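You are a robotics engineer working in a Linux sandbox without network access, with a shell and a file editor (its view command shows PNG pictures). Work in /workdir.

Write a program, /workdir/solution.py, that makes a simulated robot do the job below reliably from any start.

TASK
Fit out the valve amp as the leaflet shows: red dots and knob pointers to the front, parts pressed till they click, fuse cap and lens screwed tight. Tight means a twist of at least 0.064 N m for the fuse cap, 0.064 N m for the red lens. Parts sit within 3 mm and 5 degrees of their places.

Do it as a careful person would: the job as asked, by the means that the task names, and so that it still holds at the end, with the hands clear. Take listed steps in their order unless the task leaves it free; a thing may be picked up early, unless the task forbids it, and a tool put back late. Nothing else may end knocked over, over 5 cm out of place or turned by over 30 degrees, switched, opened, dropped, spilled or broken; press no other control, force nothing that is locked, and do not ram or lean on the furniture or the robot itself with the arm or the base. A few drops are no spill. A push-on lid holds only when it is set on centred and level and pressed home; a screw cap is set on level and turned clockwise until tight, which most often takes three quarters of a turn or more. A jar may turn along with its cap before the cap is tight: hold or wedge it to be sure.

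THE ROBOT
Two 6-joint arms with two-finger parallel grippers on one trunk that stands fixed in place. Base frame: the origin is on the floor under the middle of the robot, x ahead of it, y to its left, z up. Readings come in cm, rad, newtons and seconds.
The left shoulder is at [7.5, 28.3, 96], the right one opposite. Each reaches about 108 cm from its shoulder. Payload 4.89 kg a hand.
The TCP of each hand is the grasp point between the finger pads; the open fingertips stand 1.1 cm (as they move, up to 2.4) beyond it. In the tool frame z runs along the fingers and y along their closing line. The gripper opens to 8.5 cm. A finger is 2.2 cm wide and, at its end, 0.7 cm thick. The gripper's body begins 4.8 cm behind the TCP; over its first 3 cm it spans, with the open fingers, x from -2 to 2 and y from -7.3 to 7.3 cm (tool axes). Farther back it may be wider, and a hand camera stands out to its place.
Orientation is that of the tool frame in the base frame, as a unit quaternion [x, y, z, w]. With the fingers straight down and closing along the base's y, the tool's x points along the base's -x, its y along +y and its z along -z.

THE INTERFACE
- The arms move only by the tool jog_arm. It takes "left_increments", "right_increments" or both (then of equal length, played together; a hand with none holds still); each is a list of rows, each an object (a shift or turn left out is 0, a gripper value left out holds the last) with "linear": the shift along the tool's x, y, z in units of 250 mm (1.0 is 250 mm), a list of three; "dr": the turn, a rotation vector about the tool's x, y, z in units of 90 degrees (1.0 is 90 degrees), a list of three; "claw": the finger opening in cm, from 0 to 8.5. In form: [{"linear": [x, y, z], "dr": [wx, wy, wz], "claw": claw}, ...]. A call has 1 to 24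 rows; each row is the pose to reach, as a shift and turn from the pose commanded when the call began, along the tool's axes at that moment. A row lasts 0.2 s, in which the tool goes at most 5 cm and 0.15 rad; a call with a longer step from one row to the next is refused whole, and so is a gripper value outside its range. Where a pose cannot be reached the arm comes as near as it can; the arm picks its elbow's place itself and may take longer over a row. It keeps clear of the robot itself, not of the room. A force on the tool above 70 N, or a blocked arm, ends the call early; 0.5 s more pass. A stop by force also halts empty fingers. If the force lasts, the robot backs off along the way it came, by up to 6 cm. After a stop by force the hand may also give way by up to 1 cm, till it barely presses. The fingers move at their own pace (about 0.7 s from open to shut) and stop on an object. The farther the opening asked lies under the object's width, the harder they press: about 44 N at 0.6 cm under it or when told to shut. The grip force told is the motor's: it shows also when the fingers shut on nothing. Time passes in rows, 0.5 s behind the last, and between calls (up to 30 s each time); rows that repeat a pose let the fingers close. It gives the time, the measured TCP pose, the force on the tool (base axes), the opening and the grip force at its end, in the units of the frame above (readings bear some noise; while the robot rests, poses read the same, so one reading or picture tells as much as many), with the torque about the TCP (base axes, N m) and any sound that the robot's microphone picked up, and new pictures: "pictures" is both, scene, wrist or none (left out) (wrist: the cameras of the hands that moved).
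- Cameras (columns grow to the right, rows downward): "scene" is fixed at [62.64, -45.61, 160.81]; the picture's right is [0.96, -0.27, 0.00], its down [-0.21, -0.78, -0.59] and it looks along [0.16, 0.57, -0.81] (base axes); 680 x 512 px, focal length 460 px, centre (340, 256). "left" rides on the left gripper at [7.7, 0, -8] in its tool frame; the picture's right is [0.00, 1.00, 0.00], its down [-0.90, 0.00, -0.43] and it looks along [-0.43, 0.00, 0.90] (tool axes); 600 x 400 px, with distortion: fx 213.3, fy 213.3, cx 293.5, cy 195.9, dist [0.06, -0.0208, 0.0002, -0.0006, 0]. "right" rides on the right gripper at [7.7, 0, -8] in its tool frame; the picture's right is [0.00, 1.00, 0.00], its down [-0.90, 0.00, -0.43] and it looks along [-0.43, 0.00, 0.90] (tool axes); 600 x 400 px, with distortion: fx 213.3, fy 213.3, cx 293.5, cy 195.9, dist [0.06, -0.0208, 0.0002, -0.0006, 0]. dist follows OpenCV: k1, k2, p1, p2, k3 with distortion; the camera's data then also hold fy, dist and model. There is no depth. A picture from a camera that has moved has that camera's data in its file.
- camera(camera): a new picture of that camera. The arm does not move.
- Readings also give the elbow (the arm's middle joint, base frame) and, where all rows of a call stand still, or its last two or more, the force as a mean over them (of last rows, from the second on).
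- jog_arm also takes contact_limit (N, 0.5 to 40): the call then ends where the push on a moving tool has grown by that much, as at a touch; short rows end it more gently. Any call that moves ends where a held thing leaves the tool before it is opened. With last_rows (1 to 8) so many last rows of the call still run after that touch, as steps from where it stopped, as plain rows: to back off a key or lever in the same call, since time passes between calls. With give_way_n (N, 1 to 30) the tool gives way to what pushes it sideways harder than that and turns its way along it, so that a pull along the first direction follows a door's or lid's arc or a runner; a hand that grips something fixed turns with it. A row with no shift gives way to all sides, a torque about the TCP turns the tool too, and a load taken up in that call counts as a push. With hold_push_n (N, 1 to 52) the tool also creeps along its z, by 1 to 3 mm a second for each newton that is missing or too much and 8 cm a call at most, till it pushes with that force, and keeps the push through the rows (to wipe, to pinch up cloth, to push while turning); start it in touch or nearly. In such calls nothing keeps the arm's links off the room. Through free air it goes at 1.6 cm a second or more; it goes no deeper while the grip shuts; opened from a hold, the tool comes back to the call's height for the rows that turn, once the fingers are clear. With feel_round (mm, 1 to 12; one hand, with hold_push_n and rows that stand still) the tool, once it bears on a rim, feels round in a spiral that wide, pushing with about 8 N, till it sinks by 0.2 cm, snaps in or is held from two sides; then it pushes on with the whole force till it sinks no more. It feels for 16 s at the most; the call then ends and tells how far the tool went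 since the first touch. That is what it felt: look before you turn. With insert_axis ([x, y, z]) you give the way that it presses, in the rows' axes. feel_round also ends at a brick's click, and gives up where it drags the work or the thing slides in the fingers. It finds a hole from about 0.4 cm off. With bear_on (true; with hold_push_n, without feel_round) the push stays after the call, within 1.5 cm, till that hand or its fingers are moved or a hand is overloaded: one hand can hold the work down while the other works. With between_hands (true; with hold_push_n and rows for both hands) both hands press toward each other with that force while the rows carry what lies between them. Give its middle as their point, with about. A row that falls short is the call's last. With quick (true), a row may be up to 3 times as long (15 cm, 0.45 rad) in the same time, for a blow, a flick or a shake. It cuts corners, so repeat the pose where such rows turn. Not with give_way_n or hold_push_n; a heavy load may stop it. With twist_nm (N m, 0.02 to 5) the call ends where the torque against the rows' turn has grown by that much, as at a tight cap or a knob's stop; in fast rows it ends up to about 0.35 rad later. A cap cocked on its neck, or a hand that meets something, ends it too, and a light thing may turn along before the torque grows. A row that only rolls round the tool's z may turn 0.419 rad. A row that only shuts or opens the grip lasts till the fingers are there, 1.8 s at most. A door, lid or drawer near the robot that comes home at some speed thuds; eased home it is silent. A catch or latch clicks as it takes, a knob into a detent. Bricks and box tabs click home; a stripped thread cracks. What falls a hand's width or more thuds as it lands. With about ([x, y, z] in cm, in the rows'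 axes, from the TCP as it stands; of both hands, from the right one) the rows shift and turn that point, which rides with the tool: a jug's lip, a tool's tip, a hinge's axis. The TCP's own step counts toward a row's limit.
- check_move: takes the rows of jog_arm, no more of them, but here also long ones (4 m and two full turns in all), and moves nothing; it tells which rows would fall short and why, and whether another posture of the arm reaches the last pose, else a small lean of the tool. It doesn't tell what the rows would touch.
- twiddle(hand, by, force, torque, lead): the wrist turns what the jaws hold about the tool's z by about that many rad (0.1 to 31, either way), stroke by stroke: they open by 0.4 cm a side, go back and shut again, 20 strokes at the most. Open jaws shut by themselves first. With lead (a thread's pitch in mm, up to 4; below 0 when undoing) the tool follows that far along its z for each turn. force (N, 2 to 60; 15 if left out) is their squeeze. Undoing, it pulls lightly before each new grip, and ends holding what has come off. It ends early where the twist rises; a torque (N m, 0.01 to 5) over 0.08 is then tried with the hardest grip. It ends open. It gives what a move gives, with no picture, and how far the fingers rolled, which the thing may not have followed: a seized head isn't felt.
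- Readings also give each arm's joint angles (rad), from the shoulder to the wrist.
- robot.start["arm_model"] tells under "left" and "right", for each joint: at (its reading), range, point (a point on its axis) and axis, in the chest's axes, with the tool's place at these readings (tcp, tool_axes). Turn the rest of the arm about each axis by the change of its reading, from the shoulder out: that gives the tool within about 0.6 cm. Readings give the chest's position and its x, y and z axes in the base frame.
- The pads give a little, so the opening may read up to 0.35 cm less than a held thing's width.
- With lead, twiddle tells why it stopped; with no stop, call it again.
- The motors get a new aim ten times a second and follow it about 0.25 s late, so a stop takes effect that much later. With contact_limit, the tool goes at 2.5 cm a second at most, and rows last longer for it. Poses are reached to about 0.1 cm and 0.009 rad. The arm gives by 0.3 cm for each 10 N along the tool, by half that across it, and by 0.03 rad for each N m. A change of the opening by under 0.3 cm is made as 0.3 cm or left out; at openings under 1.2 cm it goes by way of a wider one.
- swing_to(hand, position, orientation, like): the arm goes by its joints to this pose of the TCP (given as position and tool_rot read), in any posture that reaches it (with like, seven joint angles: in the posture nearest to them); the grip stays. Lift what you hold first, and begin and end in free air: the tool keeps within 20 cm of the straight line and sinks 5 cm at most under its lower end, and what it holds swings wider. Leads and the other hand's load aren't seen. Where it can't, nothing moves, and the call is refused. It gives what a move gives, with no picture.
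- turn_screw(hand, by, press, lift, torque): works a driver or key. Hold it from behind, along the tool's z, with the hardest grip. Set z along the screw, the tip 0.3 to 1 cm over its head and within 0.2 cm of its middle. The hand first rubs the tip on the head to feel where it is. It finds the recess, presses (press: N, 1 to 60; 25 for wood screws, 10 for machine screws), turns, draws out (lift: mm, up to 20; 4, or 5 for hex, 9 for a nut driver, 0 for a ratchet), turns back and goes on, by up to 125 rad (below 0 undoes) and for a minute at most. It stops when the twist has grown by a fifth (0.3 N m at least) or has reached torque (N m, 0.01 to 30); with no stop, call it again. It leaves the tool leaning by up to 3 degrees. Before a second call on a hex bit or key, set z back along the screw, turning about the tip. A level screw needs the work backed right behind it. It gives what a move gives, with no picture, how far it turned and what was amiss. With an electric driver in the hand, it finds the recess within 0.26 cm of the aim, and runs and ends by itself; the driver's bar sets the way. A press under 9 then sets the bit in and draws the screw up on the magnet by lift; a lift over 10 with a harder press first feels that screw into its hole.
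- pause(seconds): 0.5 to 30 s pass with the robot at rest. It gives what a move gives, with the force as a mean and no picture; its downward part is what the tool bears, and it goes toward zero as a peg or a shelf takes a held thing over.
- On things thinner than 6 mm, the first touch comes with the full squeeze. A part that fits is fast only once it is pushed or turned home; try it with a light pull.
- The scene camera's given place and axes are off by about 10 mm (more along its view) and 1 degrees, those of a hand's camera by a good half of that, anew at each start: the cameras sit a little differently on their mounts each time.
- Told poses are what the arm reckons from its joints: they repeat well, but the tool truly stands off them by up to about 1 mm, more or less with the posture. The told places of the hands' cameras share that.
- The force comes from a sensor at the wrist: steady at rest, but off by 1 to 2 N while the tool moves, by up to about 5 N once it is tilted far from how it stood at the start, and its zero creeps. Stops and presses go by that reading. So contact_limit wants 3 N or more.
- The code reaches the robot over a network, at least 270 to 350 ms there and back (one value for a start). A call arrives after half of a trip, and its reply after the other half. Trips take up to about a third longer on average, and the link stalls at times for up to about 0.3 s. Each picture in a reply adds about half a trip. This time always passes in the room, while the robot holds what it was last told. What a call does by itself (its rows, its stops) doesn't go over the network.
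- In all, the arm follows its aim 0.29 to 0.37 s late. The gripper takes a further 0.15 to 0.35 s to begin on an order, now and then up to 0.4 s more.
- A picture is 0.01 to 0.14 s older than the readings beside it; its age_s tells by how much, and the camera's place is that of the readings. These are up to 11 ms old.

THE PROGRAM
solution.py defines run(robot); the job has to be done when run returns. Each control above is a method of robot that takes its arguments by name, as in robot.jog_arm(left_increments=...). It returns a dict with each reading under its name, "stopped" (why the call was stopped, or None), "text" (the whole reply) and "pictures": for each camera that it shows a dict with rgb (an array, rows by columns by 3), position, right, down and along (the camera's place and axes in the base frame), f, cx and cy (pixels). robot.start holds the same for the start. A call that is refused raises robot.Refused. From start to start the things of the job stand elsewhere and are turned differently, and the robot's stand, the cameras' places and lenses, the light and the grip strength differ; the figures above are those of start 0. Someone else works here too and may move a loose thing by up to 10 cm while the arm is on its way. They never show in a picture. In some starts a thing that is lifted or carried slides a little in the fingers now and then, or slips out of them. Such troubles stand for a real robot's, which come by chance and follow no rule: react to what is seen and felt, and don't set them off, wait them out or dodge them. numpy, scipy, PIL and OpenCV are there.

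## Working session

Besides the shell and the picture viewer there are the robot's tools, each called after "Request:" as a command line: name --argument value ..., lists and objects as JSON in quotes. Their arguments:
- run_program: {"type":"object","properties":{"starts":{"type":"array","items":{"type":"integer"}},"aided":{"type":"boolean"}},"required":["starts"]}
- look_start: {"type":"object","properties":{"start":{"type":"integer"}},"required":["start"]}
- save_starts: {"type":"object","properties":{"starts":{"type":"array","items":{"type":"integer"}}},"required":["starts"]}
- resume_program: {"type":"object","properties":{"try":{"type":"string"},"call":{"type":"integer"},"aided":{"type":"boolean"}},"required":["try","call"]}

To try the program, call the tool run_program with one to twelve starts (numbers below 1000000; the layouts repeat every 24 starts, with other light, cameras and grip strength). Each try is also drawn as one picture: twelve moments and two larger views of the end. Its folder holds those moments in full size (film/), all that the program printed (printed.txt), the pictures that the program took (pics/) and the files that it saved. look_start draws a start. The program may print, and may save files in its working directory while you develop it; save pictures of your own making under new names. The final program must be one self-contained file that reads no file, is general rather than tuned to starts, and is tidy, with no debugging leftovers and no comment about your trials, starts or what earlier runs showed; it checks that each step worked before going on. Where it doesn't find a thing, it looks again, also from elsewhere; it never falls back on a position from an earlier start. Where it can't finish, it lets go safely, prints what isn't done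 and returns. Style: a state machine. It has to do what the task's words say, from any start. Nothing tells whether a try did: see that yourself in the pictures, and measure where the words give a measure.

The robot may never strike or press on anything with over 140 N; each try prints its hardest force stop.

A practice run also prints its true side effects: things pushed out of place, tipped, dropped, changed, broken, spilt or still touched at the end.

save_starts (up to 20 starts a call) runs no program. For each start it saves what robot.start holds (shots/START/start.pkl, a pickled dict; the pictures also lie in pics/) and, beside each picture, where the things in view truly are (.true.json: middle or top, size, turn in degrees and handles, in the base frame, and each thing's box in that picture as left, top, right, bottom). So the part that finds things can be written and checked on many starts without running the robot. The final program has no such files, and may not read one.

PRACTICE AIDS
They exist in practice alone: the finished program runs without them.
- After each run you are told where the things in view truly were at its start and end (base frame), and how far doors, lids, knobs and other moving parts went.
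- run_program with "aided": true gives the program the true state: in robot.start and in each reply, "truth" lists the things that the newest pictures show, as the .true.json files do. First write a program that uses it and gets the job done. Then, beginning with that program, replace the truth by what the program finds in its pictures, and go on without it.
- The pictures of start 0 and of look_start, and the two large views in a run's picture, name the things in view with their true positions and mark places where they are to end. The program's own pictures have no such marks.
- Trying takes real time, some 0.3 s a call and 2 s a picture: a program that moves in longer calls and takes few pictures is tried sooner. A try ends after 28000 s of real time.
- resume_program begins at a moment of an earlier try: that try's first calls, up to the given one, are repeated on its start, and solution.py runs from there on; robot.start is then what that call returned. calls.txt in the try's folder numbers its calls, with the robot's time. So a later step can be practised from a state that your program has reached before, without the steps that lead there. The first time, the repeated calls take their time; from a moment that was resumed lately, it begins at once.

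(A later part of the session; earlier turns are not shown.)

Request:
run_program --starts '[180,181,182,183,184,185,186,187]'

```text
start 180: the program ran to its end; ended at 2060 s after 1010 calls; force stops 0; side effects: none; picture: runs/036_start180/film.png
truly, at the start (base frame, cm): mains fuse middle [68.0, -12.5, 76.1], turned -90.0 degrees; black power valve middle [83.5, 43.5, 79.2], turned -65.0 degrees; black power valve middle [83.5, 37.0, 79.2], turned -120.0 degrees; brown rectifier valve middle [83.5, 30.5, 79.2], turned -75.0 degrees; can capacitor middle [73.1, 51.7, 75.6], turned -174.0 degrees; can capacitor middle [76.5, 33.5, 78.2], turned -55.0 degrees; small valve middle [68.5, 43.0, 77.5], turned -70.0 degrees; valve shield middle [69.1, -17.4, 75.9], turned 62.0 degrees; small valve middle [68.5, 37.0, 77.5], turned -115.0 degrees; valve shield middle [85.3, -13.2, 75.9], turned -153.0 degrees; small valve middle [68.5, 31.0, 77.5], turned -60.0 degrees; valve shield middle [94.1, -19.6, 75.4], turned 22.0 degrees; cream knob middle [79.3, -11.5, 75.3], turned -60.0 degrees; cream knob middle [79.3, -16.9, 75.3], turned -130.0 degrees; cream knob middle [79.3, -22.3, 75.3], turned -105.0 degrees; cream knob middle [73.8, -11.5, 75.3], turned -40.0 degrees
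truly, at the end (base frame, cm): mains fuse middle [69.0, -4.5, 81.3], turned -104.0 degrees; black power valve middle [82.4, 20.1, 84.3], turned -91.0 degrees; black power valve middle [82.4, 14.3, 84.3], turned -91.0 degrees; brown rectifier valve middle [82.4, 8.5, 84.3], turned -90.0 degrees; can capacitor middle [74.5, -3.7, 83.3], turned -90.0 degrees; can capacitor middle [74.6, 2.7, 83.4], turned -90.0 degrees; small valve middle [74.6, 9.5, 82.6], turned -90.0 degrees; valve shield middle [74.6, 20.7, 82.8], turned 112.0 degrees; small valve middle [74.6, 15.1, 82.6], turned -90.0 degrees; valve shield middle [74.6, 15.1, 82.8], turned -165.0 degrees; small valve middle [74.6, 20.7, 82.6], turned -90.0 degrees; valve shield middle [74.6, 9.5, 82.8], turned 165.0 degrees; cream knob middle [69.0, 6.0, 80.8], turned -90.0 degrees; cream knob middle [69.0, 16.0, 80.8], turned -91.0 degrees; cream knob middle [69.0, 21.0, 80.8], turned -90.0 degrees; cream knob middle [69.0, 11.0, 80.8], turned -91.0 degrees
power valve fitted
power valve fitted
rectifier fitted
cage fitted
capacitor fitted
capacitor fitted
small valve fitted
small valve fitted
small valve fitted
pick: the shield does not show at its place
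shield fitted
shield fitted
shield fitted
knob fitted
knob fitted
knob fitted
knob fitted
fuse fitted
fuse cap fitted
lens fitted

start 181: the program ran to its end; ended at 2347 s after 1113 calls; force stops 0; side effects: none; picture: runs/036_start181/film.png
truly, at the start (base frame, cm): mains fuse middle [73.0, -12.5, 76.1], turned -90.0 degrees; black power valve middle [88.5, 43.5, 79.2], turned -65.0 degrees; black power valve middle [88.5, 37.0, 79.2], turned -120.0 degrees; brown rectifier valve middle [88.5, 30.5, 79.2], turned -75.0 degrees; can capacitor middle [86.5, 51.1, 75.6], turned -20.0 degrees; can capacitor middle [66.6, 32.2, 75.6], turned 71.0 degrees; small valve middle [73.5, 43.0, 77.5], turned -70.0 degrees; valve shield middle [71.4, -21.8, 75.9], turned -106.0 degrees; small valve middle [73.5, 37.0, 77.5], turned -115.0 degrees; valve shield middle [98.5, -21.4, 75.4], turned 137.0 degrees; small valve middle [73.5, 31.0, 77.5], turned -60.0 degrees; valve shield middle [96.4, -13.2, 75.4], turned -81.0 degrees; cream knob middle [84.3, -11.5, 75.3], turned -60.0 degrees; cream knob middle [84.3, -16.9, 75.3], turned -130.0 degrees; cream knob middle [84.3, -22.3, 75.3], turned -105.0 degrees; cream knob middle [78.8, -11.5, 75.3], turned -40.0 degrees
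truly, at the end (base frame, cm): mains fuse middle [73.8, -4.5, 81.3], turned -60.0 degrees; black power valve middle [87.3, 20.1, 84.3], turned -91.0 degrees; black power valve middle [87.3, 14.3, 84.3], turned -91.0 degrees; brown rectifier valve middle [87.3, 8.5, 84.3], turned -91.0 degrees; can capacitor middle [79.5, -3.7, 83.3], turned -91.0 degrees; can capacitor middle [79.5, 2.7, 83.3], turned -90.0 degrees; small valve middle [79.5, 15.1, 82.6], turned -92.0 degrees; valve shield middle [79.5, 20.7, 82.8], turned -146.0 degrees; small valve middle [79.5, 9.5, 82.6], turned -91.0 degrees; valve shield middle [79.5, 15.1, 82.8], turned -179.0 degrees; small valve middle [79.5, 20.7, 82.6], turned -91.0 degrees; valve shield middle [79.5, 9.5, 82.8], turned -163.0 degrees; cream knob middle [73.9, 6.0, 80.8], turned -89.0 degrees; cream knob middle [73.9, 11.0, 80.8], turned -90.0 degrees; cream knob middle [73.9, 21.0, 80.8], turned -90.0 degrees; cream knob middle [73.9, 16.0, 80.8], turned -90.0 degrees
power valve fitted
power valve fitted
rectifier fitted
cage fitted
capacitor fitted
capacitor fitted
small valve fitted
small valve fitted
small valve fitted
shield fitted
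shield fitted
shield fitted
knob fitted
knob fitted
the knob is no longer where it was
knob fitted
knob fitted
fuse fitted
fuse cap fitted
lens fitted

start 182: the program ran to its end; ended at 2334 s after 1152 calls; force stops 0; side effects: none; picture: runs/036_start182/film.png
truly, at the start (base frame, cm): mains fuse middle [73.0, -12.5, 76.1], turned -90.0 degrees; black power valve middle [88.5, 43.5, 79.2], turned -65.0 degrees; black power valve middle [88.5, 37.0, 79.2], turned -120.0 degrees; brown rectifier valve middle [88.5, 30.5, 79.2], turned -75.0 degrees; can capacitor middle [77.2, 43.8, 76.1], turned 2.0 degrees; can capacitor middle [84.9, 52.8, 75.6], turned 175.0 degrees; small valve middle [73.5, 43.0, 77.5], turned -70.0 degrees; valve shield middle [90.8, -13.1, 75.9], turned -31.0 degrees; small valve middle [73.5, 37.0, 77.5], turned -115.0 degrees; valve shield middle [73.3, -21.8, 75.9], turned -31.0 degrees; small valve middle [73.5, 31.0, 77.5], turned -60.0 degrees; valve shield middle [96.1, -17.4, 75.4], turned -12.0 degrees; cream knob middle [84.3, -11.5, 75.3], turned -60.0 degrees; cream knob middle [84.3, -16.9, 75.3], turned -130.0 degrees; cream knob middle [84.3, -22.3, 75.3], turned -105.0 degrees; cream knob middle [78.8, -11.5, 75.3], turned -40.0 degrees
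truly, at the end (base frame, cm): black power valve middle [87.4, 20.1, 84.3], turned -89.0 degrees; black power valve middle [87.3, 14.3, 84.3], turned -89.0 degrees; brown rectifier valve middle [87.3, 8.5, 84.3], turned -90.0 degrees; can capacitor middle [79.5, -3.7, 83.3], turned -89.0 degrees; can capacitor middle [79.5, 2.7, 83.3], turned -89.0 degrees; small valve middle [79.5, 9.5, 82.6], turned -89.0 degrees; valve shield middle [79.5, 15.1, 82.8], turned -126.0 degrees; small valve middle [79.5, 15.1, 82.6], turned -89.0 degrees; valve shield middle [79.6, 20.7, 82.8], turned 104.0 degrees; valve shield middle [79.5, 9.5, 82.8], turned -88.0 degrees; cream knob middle [73.9, 6.0, 80.8], turned -90.0 degrees; cream knob middle [73.9, 16.0, 80.8], turned -88.0 degrees; cream knob middle [74.0, 21.0, 80.8], turned -90.0 degrees; cream knob middle [73.9, 11.0, 80.8], turned -90.0 degrees; fuse cap middle [73.9, -4.5, 82.2], turned 31.0 degrees; red lens middle [73.9, 0.9, 80.8], turned 43.0 degrees
power valve fitted
power valve fitted
rectifier fitted
cage fitted
pick: the capacitor does not show at its place
the capacitor is no longer where it was
the capacitor has slid in the fingers
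capacitor fitted
the capacitor has slid in the fingers
capacitor fitted
small valve fitted
small valve fitted
small valve fitted
shield fitted
carry: the right arm did not get through: stopped in row 5 (right hand): the held thing left the tool; the commanded pose is now the measured one
the shield is no longer where it was
shield fitted
shield fitted
knob fitted
knob fitted
knob fitted
knob fitted
fuse fitted
fuse cap fitted
lens fitted

start 183: the program ran to its end; ended at 1858 s after 920 calls; force stops 0; side effects: none; picture: runs/036_start183/film.png
truly, at the start (base frame, cm): mains fuse middle [68.0, -12.5, 76.1], turned -90.0 degrees; black power valve middle [83.5, 43.5, 79.2], turned -65.0 degrees; black power valve middle [83.5, 37.0, 79.2], turned -120.0 degrees; brown rectifier valve middle [83.5, 30.5, 79.2], turned -75.0 degrees; can capacitor middle [66.9, 51.9, 75.6], turned 168.0 degrees; can capacitor middle [76.5, 33.5, 78.2], turned -55.0 degrees; small valve middle [68.5, 43.0, 77.5], turned -70.0 degrees; valve shield middle [85.3, -11.5, 77.4], turned -90.0 degrees; small valve middle [68.5, 37.0, 77.5], turned -115.0 degrees; valve shield middle [93.3, -31.0, 75.4], turned 60.0 degrees; small valve middle [68.5, 31.0, 77.5], turned -60.0 degrees; valve shield middle [92.4, -15.5, 75.4], turned -84.0 degrees; cream knob middle [79.3, -11.5, 75.3], turned -60.0 degrees; cream knob middle [79.3, -16.9, 75.3], turned -130.0 degrees; cream knob middle [79.3, -22.3, 75.3], turned -105.0 degrees; cream knob middle [73.8, -11.5, 75.3], turned -40.0 degrees
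truly, at the end (base frame, cm): black power valve middle [82.4, 20.0, 84.3], turned -91.0 degrees; black power valve middle [82.4, 14.2, 84.3], turned -90.0 degrees; brown rectifier valve middle [82.4, 8.4, 84.3], turned -90.0 degrees; can capacitor middle [74.5, -3.7, 83.3], turned -90.0 degrees; can capacitor middle [74.5, 2.7, 83.3], turned -90.0 degrees; small valve middle [74.6, 15.1, 82.6], turned -91.0 degrees; valve shield middle [74.6, 20.7, 82.8], turned -89.0 degrees; small valve middle [74.6, 20.7, 82.6], turned -91.0 degrees; valve shield middle [74.6, 15.1, 82.8], turned 167.0 degrees; small valve middle [74.6, 9.5, 82.6], turned -91.0 degrees; valve shield middle [74.6, 9.5, 82.8], turned -120.0 degrees; cream knob middle [69.0, 6.0, 80.8], turned -91.0 degrees; cream knob middle [69.0, 16.0, 80.8], turned -88.0 degrees; cream knob middle [69.0, 21.0, 80.8], turned -89.0 degrees; cream knob middle [69.0, 11.0, 80.8], turned -90.0 degrees; fuse cap middle [68.9, -4.5, 82.2], turned -173.0 degrees
power valve fitted
power valve fitted
rectifier fitted
cage fitted
capacitor fitted
capacitor fitted
small valve fitted
small valve fitted
small valve fitted
shield fitted
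shield fitted
shield fitted
knob fitted
knob fitted
knob fitted
knob fitted
fuse fitted
fuse cap fitted
lens fitted

start 184: the program ran to its end; ended at 2385 s after 1191 calls; force stops 0; side effects: none; picture: runs/036_start184/film.png
truly, at the start (base frame, cm): mains fuse middle [35.7, -60.5, 76.1], turned -135.0 degrees; black power valve middle [86.3, -31.8, 79.2], turned -110.0 degrees; black power valve middle [81.7, -36.4, 79.2], turned -165.0 degrees; brown rectifier valve middle [77.1, -41.0, 79.2], turned -120.0 degrees; can capacitor middle [90.4, -22.1, 75.6], turned -45.0 degrees; can capacitor middle [89.0, -14.3, 75.6], turned -135.0 degrees; small valve middle [75.3, -21.6, 77.5], turned -115.0 degrees; valve shield middle [46.0, -75.0, 75.9], turned 52.0 degrees; small valve middle [71.1, -25.8, 77.5], turned -160.0 degrees; valve shield middle [48.8, -83.0, 75.4], turned 21.0 degrees; small valve middle [66.8, -30.1, 77.5], turned -105.0 degrees; valve shield middle [40.9, -89.7, 75.4], turned -115.0 degrees; cream knob middle [44.4, -67.7, 75.3], turned -105.0 degrees; cream knob middle [40.6, -71.6, 75.3], turned -175.0 degrees; cream knob middle [36.8, -75.4, 75.3], turned -150.0 degrees; cream knob middle [40.5, -63.9, 75.3], turned -85.0 degrees
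truly, at the end (base frame, cm): black power valve middle [64.8, -51.6, 84.3], turned -136.0 degrees; black power valve middle [68.9, -47.5, 84.3], turned -135.0 degrees; brown rectifier valve middle [60.7, -55.7, 84.3], turned -136.0 degrees; can capacitor middle [51.0, -54.3, 83.3], turned -136.0 degrees; can capacitor middle [46.5, -58.8, 83.3], turned -137.0 degrees; small valve middle [55.9, -49.5, 82.6], turned -136.0 degrees; valve shield middle [59.8, -45.5, 82.8], turned 95.0 degrees; small valve middle [59.8, -45.5, 82.6], turned -136.0 degrees; valve shield middle [63.8, -41.6, 82.8], turned 106.0 degrees; small valve middle [63.8, -41.6, 82.6], turned -136.0 degrees; valve shield middle [55.9, -49.5, 82.8], turned 65.0 degrees; cream knob middle [49.4, -48.0, 80.8], turned -135.0 degrees; cream knob middle [56.5, -40.9, 80.8], turned -136.0 degrees; cream knob middle [60.0, -37.4, 80.8], turned -134.0 degrees; cream knob middle [53.0, -44.5, 80.8], turned -135.0 degrees; fuse cap middle [42.0, -55.4, 82.2], turned -179.0 degrees
power valve fitted
power valve fitted
rectifier fitted
cage fitted
the capacitor is about to slip out
capacitor fitted
capacitor fitted
small valve fitted
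small valve fitted
small valve fitted
shield fitted
shield fitted
shield fitted
knob fitted
knob fitted
knob fitted
knob fitted
fuse fitted
fuse cap fitted
lens fitted

start 185: the program ran to its end; ended at 2409 s after 1196 calls; force stops 0; side effects: none; picture: runs/036_start185/film.png
truly, at the start (base frame, cm): mains fuse middle [78.0, -7.5, 76.1], turned -90.0 degrees; black power valve middle [93.5, 48.5, 79.2], turned -65.0 degrees; black power valve middle [93.5, 42.0, 79.2], turned -120.0 degrees; brown rectifier valve middle [93.5, 35.5, 79.2], turned -75.0 degrees; can capacitor middle [82.4, 46.3, 76.1], turned 1.0 degrees; can capacitor middle [79.2, 59.1, 75.6], turned 28.0 degrees; small valve middle [78.5, 48.0, 77.5], turned -70.0 degrees; valve shield middle [100.7, -12.5, 75.4], turned -91.0 degrees; small valve middle [78.5, 42.0, 77.5], turned -115.0 degrees; valve shield middle [102.5, -20.4, 75.4], turned 89.0 degrees; small valve middle [78.5, 36.0, 77.5], turned -60.0 degrees; valve shield middle [95.3, -17.3, 77.4], turned -90.0 degrees; cream knob middle [89.3, -6.5, 75.3], turned -60.0 degrees; cream knob middle [89.3, -11.9, 75.3], turned -130.0 degrees; cream knob middle [89.3, -17.3, 75.3], turned -105.0 degrees; cream knob middle [83.8, -6.5, 75.3], turned -40.0 degrees
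truly, at the end (base frame, cm): mains fuse middle [78.9, 0.5, 81.3], turned 75.0 degrees; black power valve middle [92.3, 19.3, 84.3], turned -89.0 degrees; black power valve middle [92.3, 25.1, 84.3], turned -89.0 degrees; brown rectifier valve middle [92.3, 13.5, 84.3], turned -91.0 degrees; can capacitor middle [84.5, 1.3, 83.3], turned -89.0 degrees; can capacitor middle [84.5, 7.7, 83.3], turned -90.0 degrees; valve shield middle [84.5, 14.5, 82.8], turned 164.0 degrees; valve shield middle [84.5, 20.1, 82.8], turned -165.0 degrees; valve shield middle [84.5, 25.7, 82.8], turned -60.0 degrees; cream knob middle [78.9, 11.0, 80.8], turned -89.0 degrees; cream knob middle [78.9, 16.0, 80.8], turned -89.0 degrees; cream knob middle [78.9, 26.0, 80.8], turned -90.0 degrees; cream knob middle [78.9, 21.0, 80.8], turned -90.0 degrees; fuse cap middle [78.9, 0.5, 82.2], turned -164.0 degrees; red lens middle [78.9, 5.9, 80.8], turned 46.0 degrees; valve guard middle [92.3, 19.3, 84.7], turned -90.0 degrees
power valve fitted
power valve fitted
rectifier fitted
cage fitted
capacitor fitted
capacitor fitted
small valve fitted
small valve fitted
small valve fitted
shield fitted
shield fitted
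shield fitted
knob fitted
knob fitted
knob fitted
pick: missed the knob
the knob is no longer where it was
knob fitted
fuse fitted
fuse cap fitted
lens fitted

start 186: the program ran to its end; ended at 2335 s after 1133 calls; force stops 0; side effects: none; picture: runs/036_start186/film.png
truly, at the start (base frame, cm): mains fuse middle [68.0, -12.5, 76.1], turned -90.0 degrees; black power valve middle [83.5, 43.5, 79.2], turned -65.0 degrees; black power valve middle [83.5, 37.0, 79.2], turned -120.0 degrees; brown rectifier valve middle [83.5, 30.5, 79.2], turned -75.0 degrees; can capacitor middle [75.9, 53.2, 75.6], turned 162.0 degrees; can capacitor middle [64.7, 53.0, 75.6], turned 172.0 degrees; small valve middle [68.5, 43.0, 77.5], turned -70.0 degrees; valve shield middle [84.1, -17.6, 75.9], turned -154.0 degrees; small valve middle [68.5, 37.0, 77.5], turned -115.0 degrees; valve shield middle [90.8, -19.1, 75.4], turned -4.0 degrees; small valve middle [68.5, 31.0, 77.5], turned -60.0 degrees; valve shield middle [66.3, -21.3, 75.9], turned 116.0 degrees; cream knob middle [79.3, -11.5, 75.3], turned -60.0 degrees; cream knob middle [79.3, -16.9, 75.3], turned -130.0 degrees; cream knob middle [79.3, -22.3, 75.3], turned -105.0 degrees; cream knob middle [73.8, -11.5, 75.3], turned -40.0 degrees
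truly, at the end (base frame, cm): mains fuse middle [68.9, -4.5, 81.3], turned -90.0 degrees; black power valve middle [82.3, 20.1, 84.3], turned -90.0 degrees; black power valve middle [82.3, 14.3, 84.3], turned -89.0 degrees; brown rectifier valve middle [82.3, 8.5, 84.3], turned -91.0 degrees; can capacitor middle [74.5, -3.7, 83.3], turned -89.0 degrees; valve shield middle [74.5, 20.7, 82.8], turned -104.0 degrees; valve shield middle [74.5, 15.1, 82.8], turned 44.0 degrees; cream knob middle [68.9, 21.0, 80.8], turned -90.0 degrees; cream knob middle [68.9, 16.0, 80.8], turned -90.0 degrees; cream knob middle [68.9, 11.0, 80.8], turned -91.0 degrees; fuse cap middle [68.9, -4.5, 82.2], turned 61.0 degrees; red lens middle [68.9, 0.9, 80.8], turned -171.0 degrees; valve guard middle [82.3, 14.3, 84.7], turned -90.0 degrees; orange polishing cloth middle [76.8, -62.3, 75.9], its own corners [[74.4, -50.9, 74.1], [75.7, -59.6, 74.1], [85.7, -68.8, 74.1], [70.7, -63.5, 74.1]], 29% lying open
power valve fitted
power valve fitted
rectifier fitted
cage fitted
capacitor fitted
capacitor fitted
small valve fitted
small valve fitted
small valve fitted
shield fitted
pick: the shield does not show at its place
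pick: the right arm did not get through: None
shield fitted
shield fitted
knob fitted
knob fitted
knob fitted
knob fitted
fuse fitted
fuse cap fitted
lens fitted

start 187: the program ran to its end; ended at 2141 s after 1017 calls; force stops 0; side effects: none; picture: runs/036_start187/film.png
truly, at the start (base frame, cm): mains fuse middle [78.0, -7.5, 76.1], turned -90.0 degrees; black power valve middle [93.5, 48.5, 79.2], turned -65.0 degrees; black power valve middle [93.5, 42.0, 79.2], turned -120.0 degrees; brown rectifier valve middle [93.5, 35.5, 79.2], turned -75.0 degrees; can capacitor middle [91.8, 56.3, 75.6], turned 166.0 degrees; can capacitor middle [83.7, 57.6, 75.6], turned -94.0 degrees; small valve middle [78.5, 48.0, 77.5], turned -70.0 degrees; valve shield middle [78.5, -14.0, 75.9], turned -104.0 degrees; small valve middle [78.5, 42.0, 77.5], turned -115.0 degrees; valve shield middle [95.3, -11.9, 77.4], turned -90.0 degrees; small valve middle [78.5, 36.0, 77.5], turned -60.0 degrees; valve shield middle [94.0, -16.7, 75.9], turned 131.0 degrees; cream knob middle [89.3, -6.5, 75.3], turned -60.0 degrees; cream knob middle [89.3, -11.9, 75.3], turned -130.0 degrees; cream knob middle [89.3, -17.3, 75.3], turned -105.0 degrees; cream knob middle [83.8, -6.5, 75.3], turned -40.0 degrees
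truly, at the end (base frame, cm): black power valve middle [92.3, 19.3, 84.3], turned -90.0 degrees; black power valve middle [92.4, 25.1, 84.3], turned -90.0 degrees; brown rectifier valve middle [92.3, 13.5, 84.3], turned -90.0 degrees; can capacitor middle [84.5, 1.3, 83.3], turned -89.0 degrees; can capacitor middle [84.5, 7.7, 83.3], turned -89.0 degrees; valve shield middle [84.6, 25.7, 82.8], turned -137.0 degrees; valve shield middle [84.5, 20.1, 82.8], turned -75.0 degrees; valve shield middle [84.5, 14.5, 82.8], turned -163.0 degrees; cream knob middle [78.9, 11.0, 80.8], turned -90.0 degrees; cream knob middle [78.9, 16.0, 80.8], turned -89.0 degrees; cream knob middle [79.0, 21.0, 80.8], turned -90.0 degrees; cream knob middle [79.0, 26.0, 80.8], turned -89.0 degrees; fuse cap middle [78.9, 0.5, 82.2], turned 95.0 degrees; red lens middle [78.9, 5.9, 80.8], turned 43.0 degrees; valve guard middle [92.3, 19.3, 84.7], turned -90.0 degrees
power valve fitted
power valve fitted
rectifier fitted
cage fitted
capacitor fitted
capacitor fitted
small valve fitted
small valve fitted
small valve fitted
shield fitted
shield fitted
shield fitted
knob fitted
knob fitted
knob fitted
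knob fitted
fuse fitted
fuse cap fitted
lens fitted
```

View /workdir/runs/036_start186/film.png

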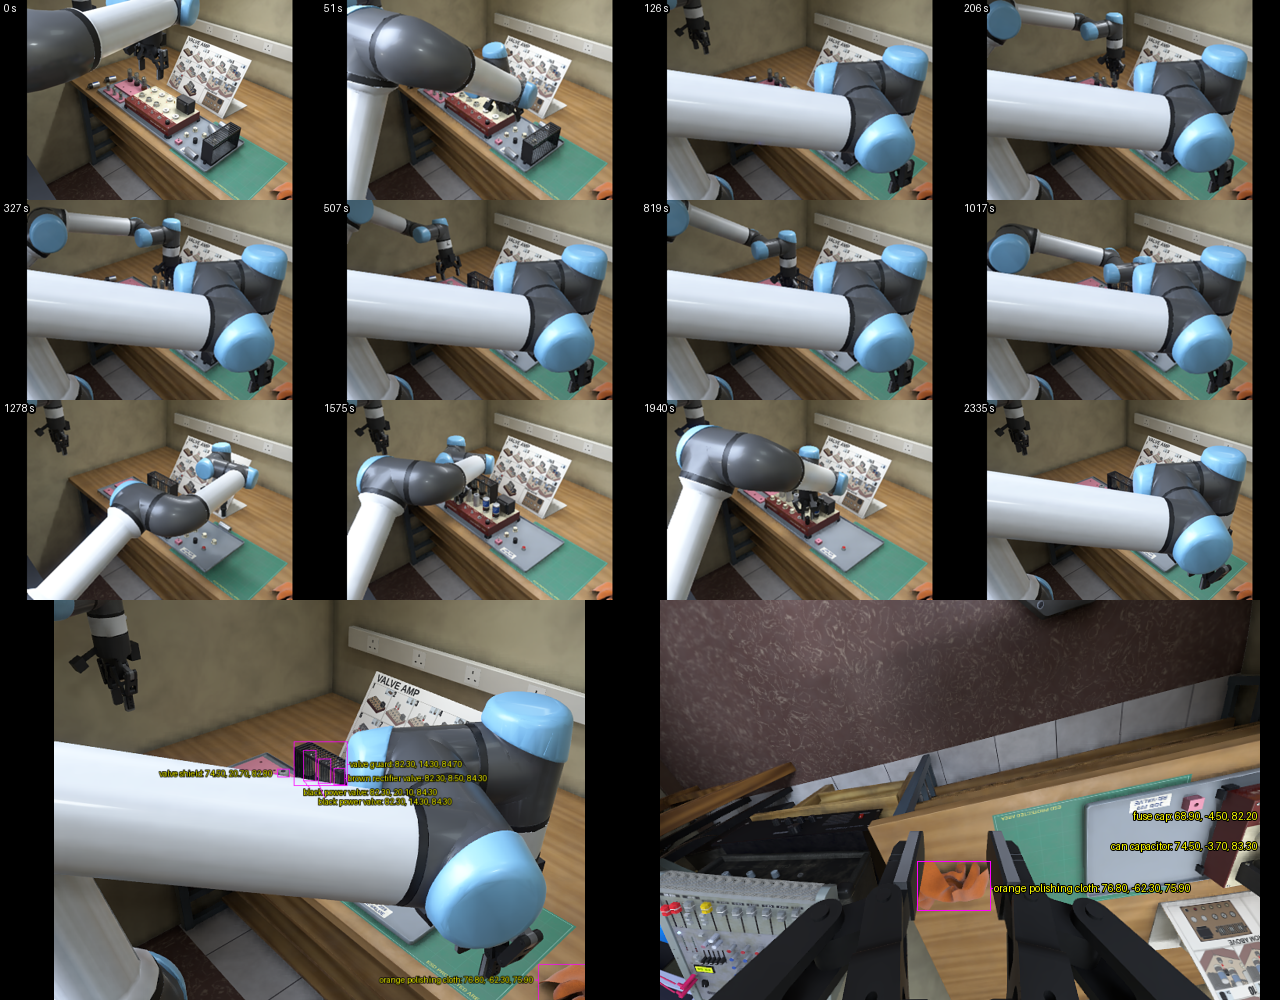

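```bash
cd /workdir; ls runs/036_start186 runs/036_start186/film; ls runs/036_start186/pics | tail -4; head -3 runs/036_start186/calls.txt | cut -c1-300; tail -6 runs/036_start186/calls.txt | cut -c1-200
```

```text
runs/036_start186:
calls.txt
film
film.png
pics
printed.txt
solution.py

runs/036_start186/film:
00_0s.png
01_51s.png
02_126s.png
03_206s.png
04_327s.png
05_507s.png
06_819s.png
07_1017s.png
08_1278s.png
09_1575s.png
10_1940s.png
11_2335s.png
939_right.json
939_right.png
944_right.json
944_right.png
1 5.2 s jog_arm
2 8.6 s jog_arm
3 9.8 s jog_arm
1128 2321.2 s jog_arm
1129 2322.5 s pause
1130 2324.1 s jog_arm
1131 2326.7 s jog_arm
1132 2332.4 s jog_arm
1133 2335.2 s jog_arm
```

```bash
cd /workdir && cat > dev/lastpics.py <<'EOF'
import sys,glob,json,cv2,numpy as np,re
def sheet(ims,cols,out='v/a.png'):
    while len(ims)%cols: ims.append(np.zeros_like(ims[0]))
    cv2.imwrite(out,np.vstack([np.hstack(ims[i:i+cols]) for i in range(0,len(ims),cols)]))
ims=[]
for d in sys.argv[2:]:
    P=sorted(glob.glob(f'runs/{d}/pics/*.png'),key=lambda p:int(p.split('/')[-1].split('_')[0]))
    for i in eval(sys.argv[1]):
        im=cv2.imread(P[i])[::-1,::-1].copy(); cv2.putText(im,d+' '+P[i].split('/')[-1],(4,16),0,.55,(0,255,255),2); ims.append(im)
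sheet(ims,3)
EOF
python dev/lastpics.py "[-13,-10,-7,-5,-4,-1]" 036_start186
```

```text
(no output)
```

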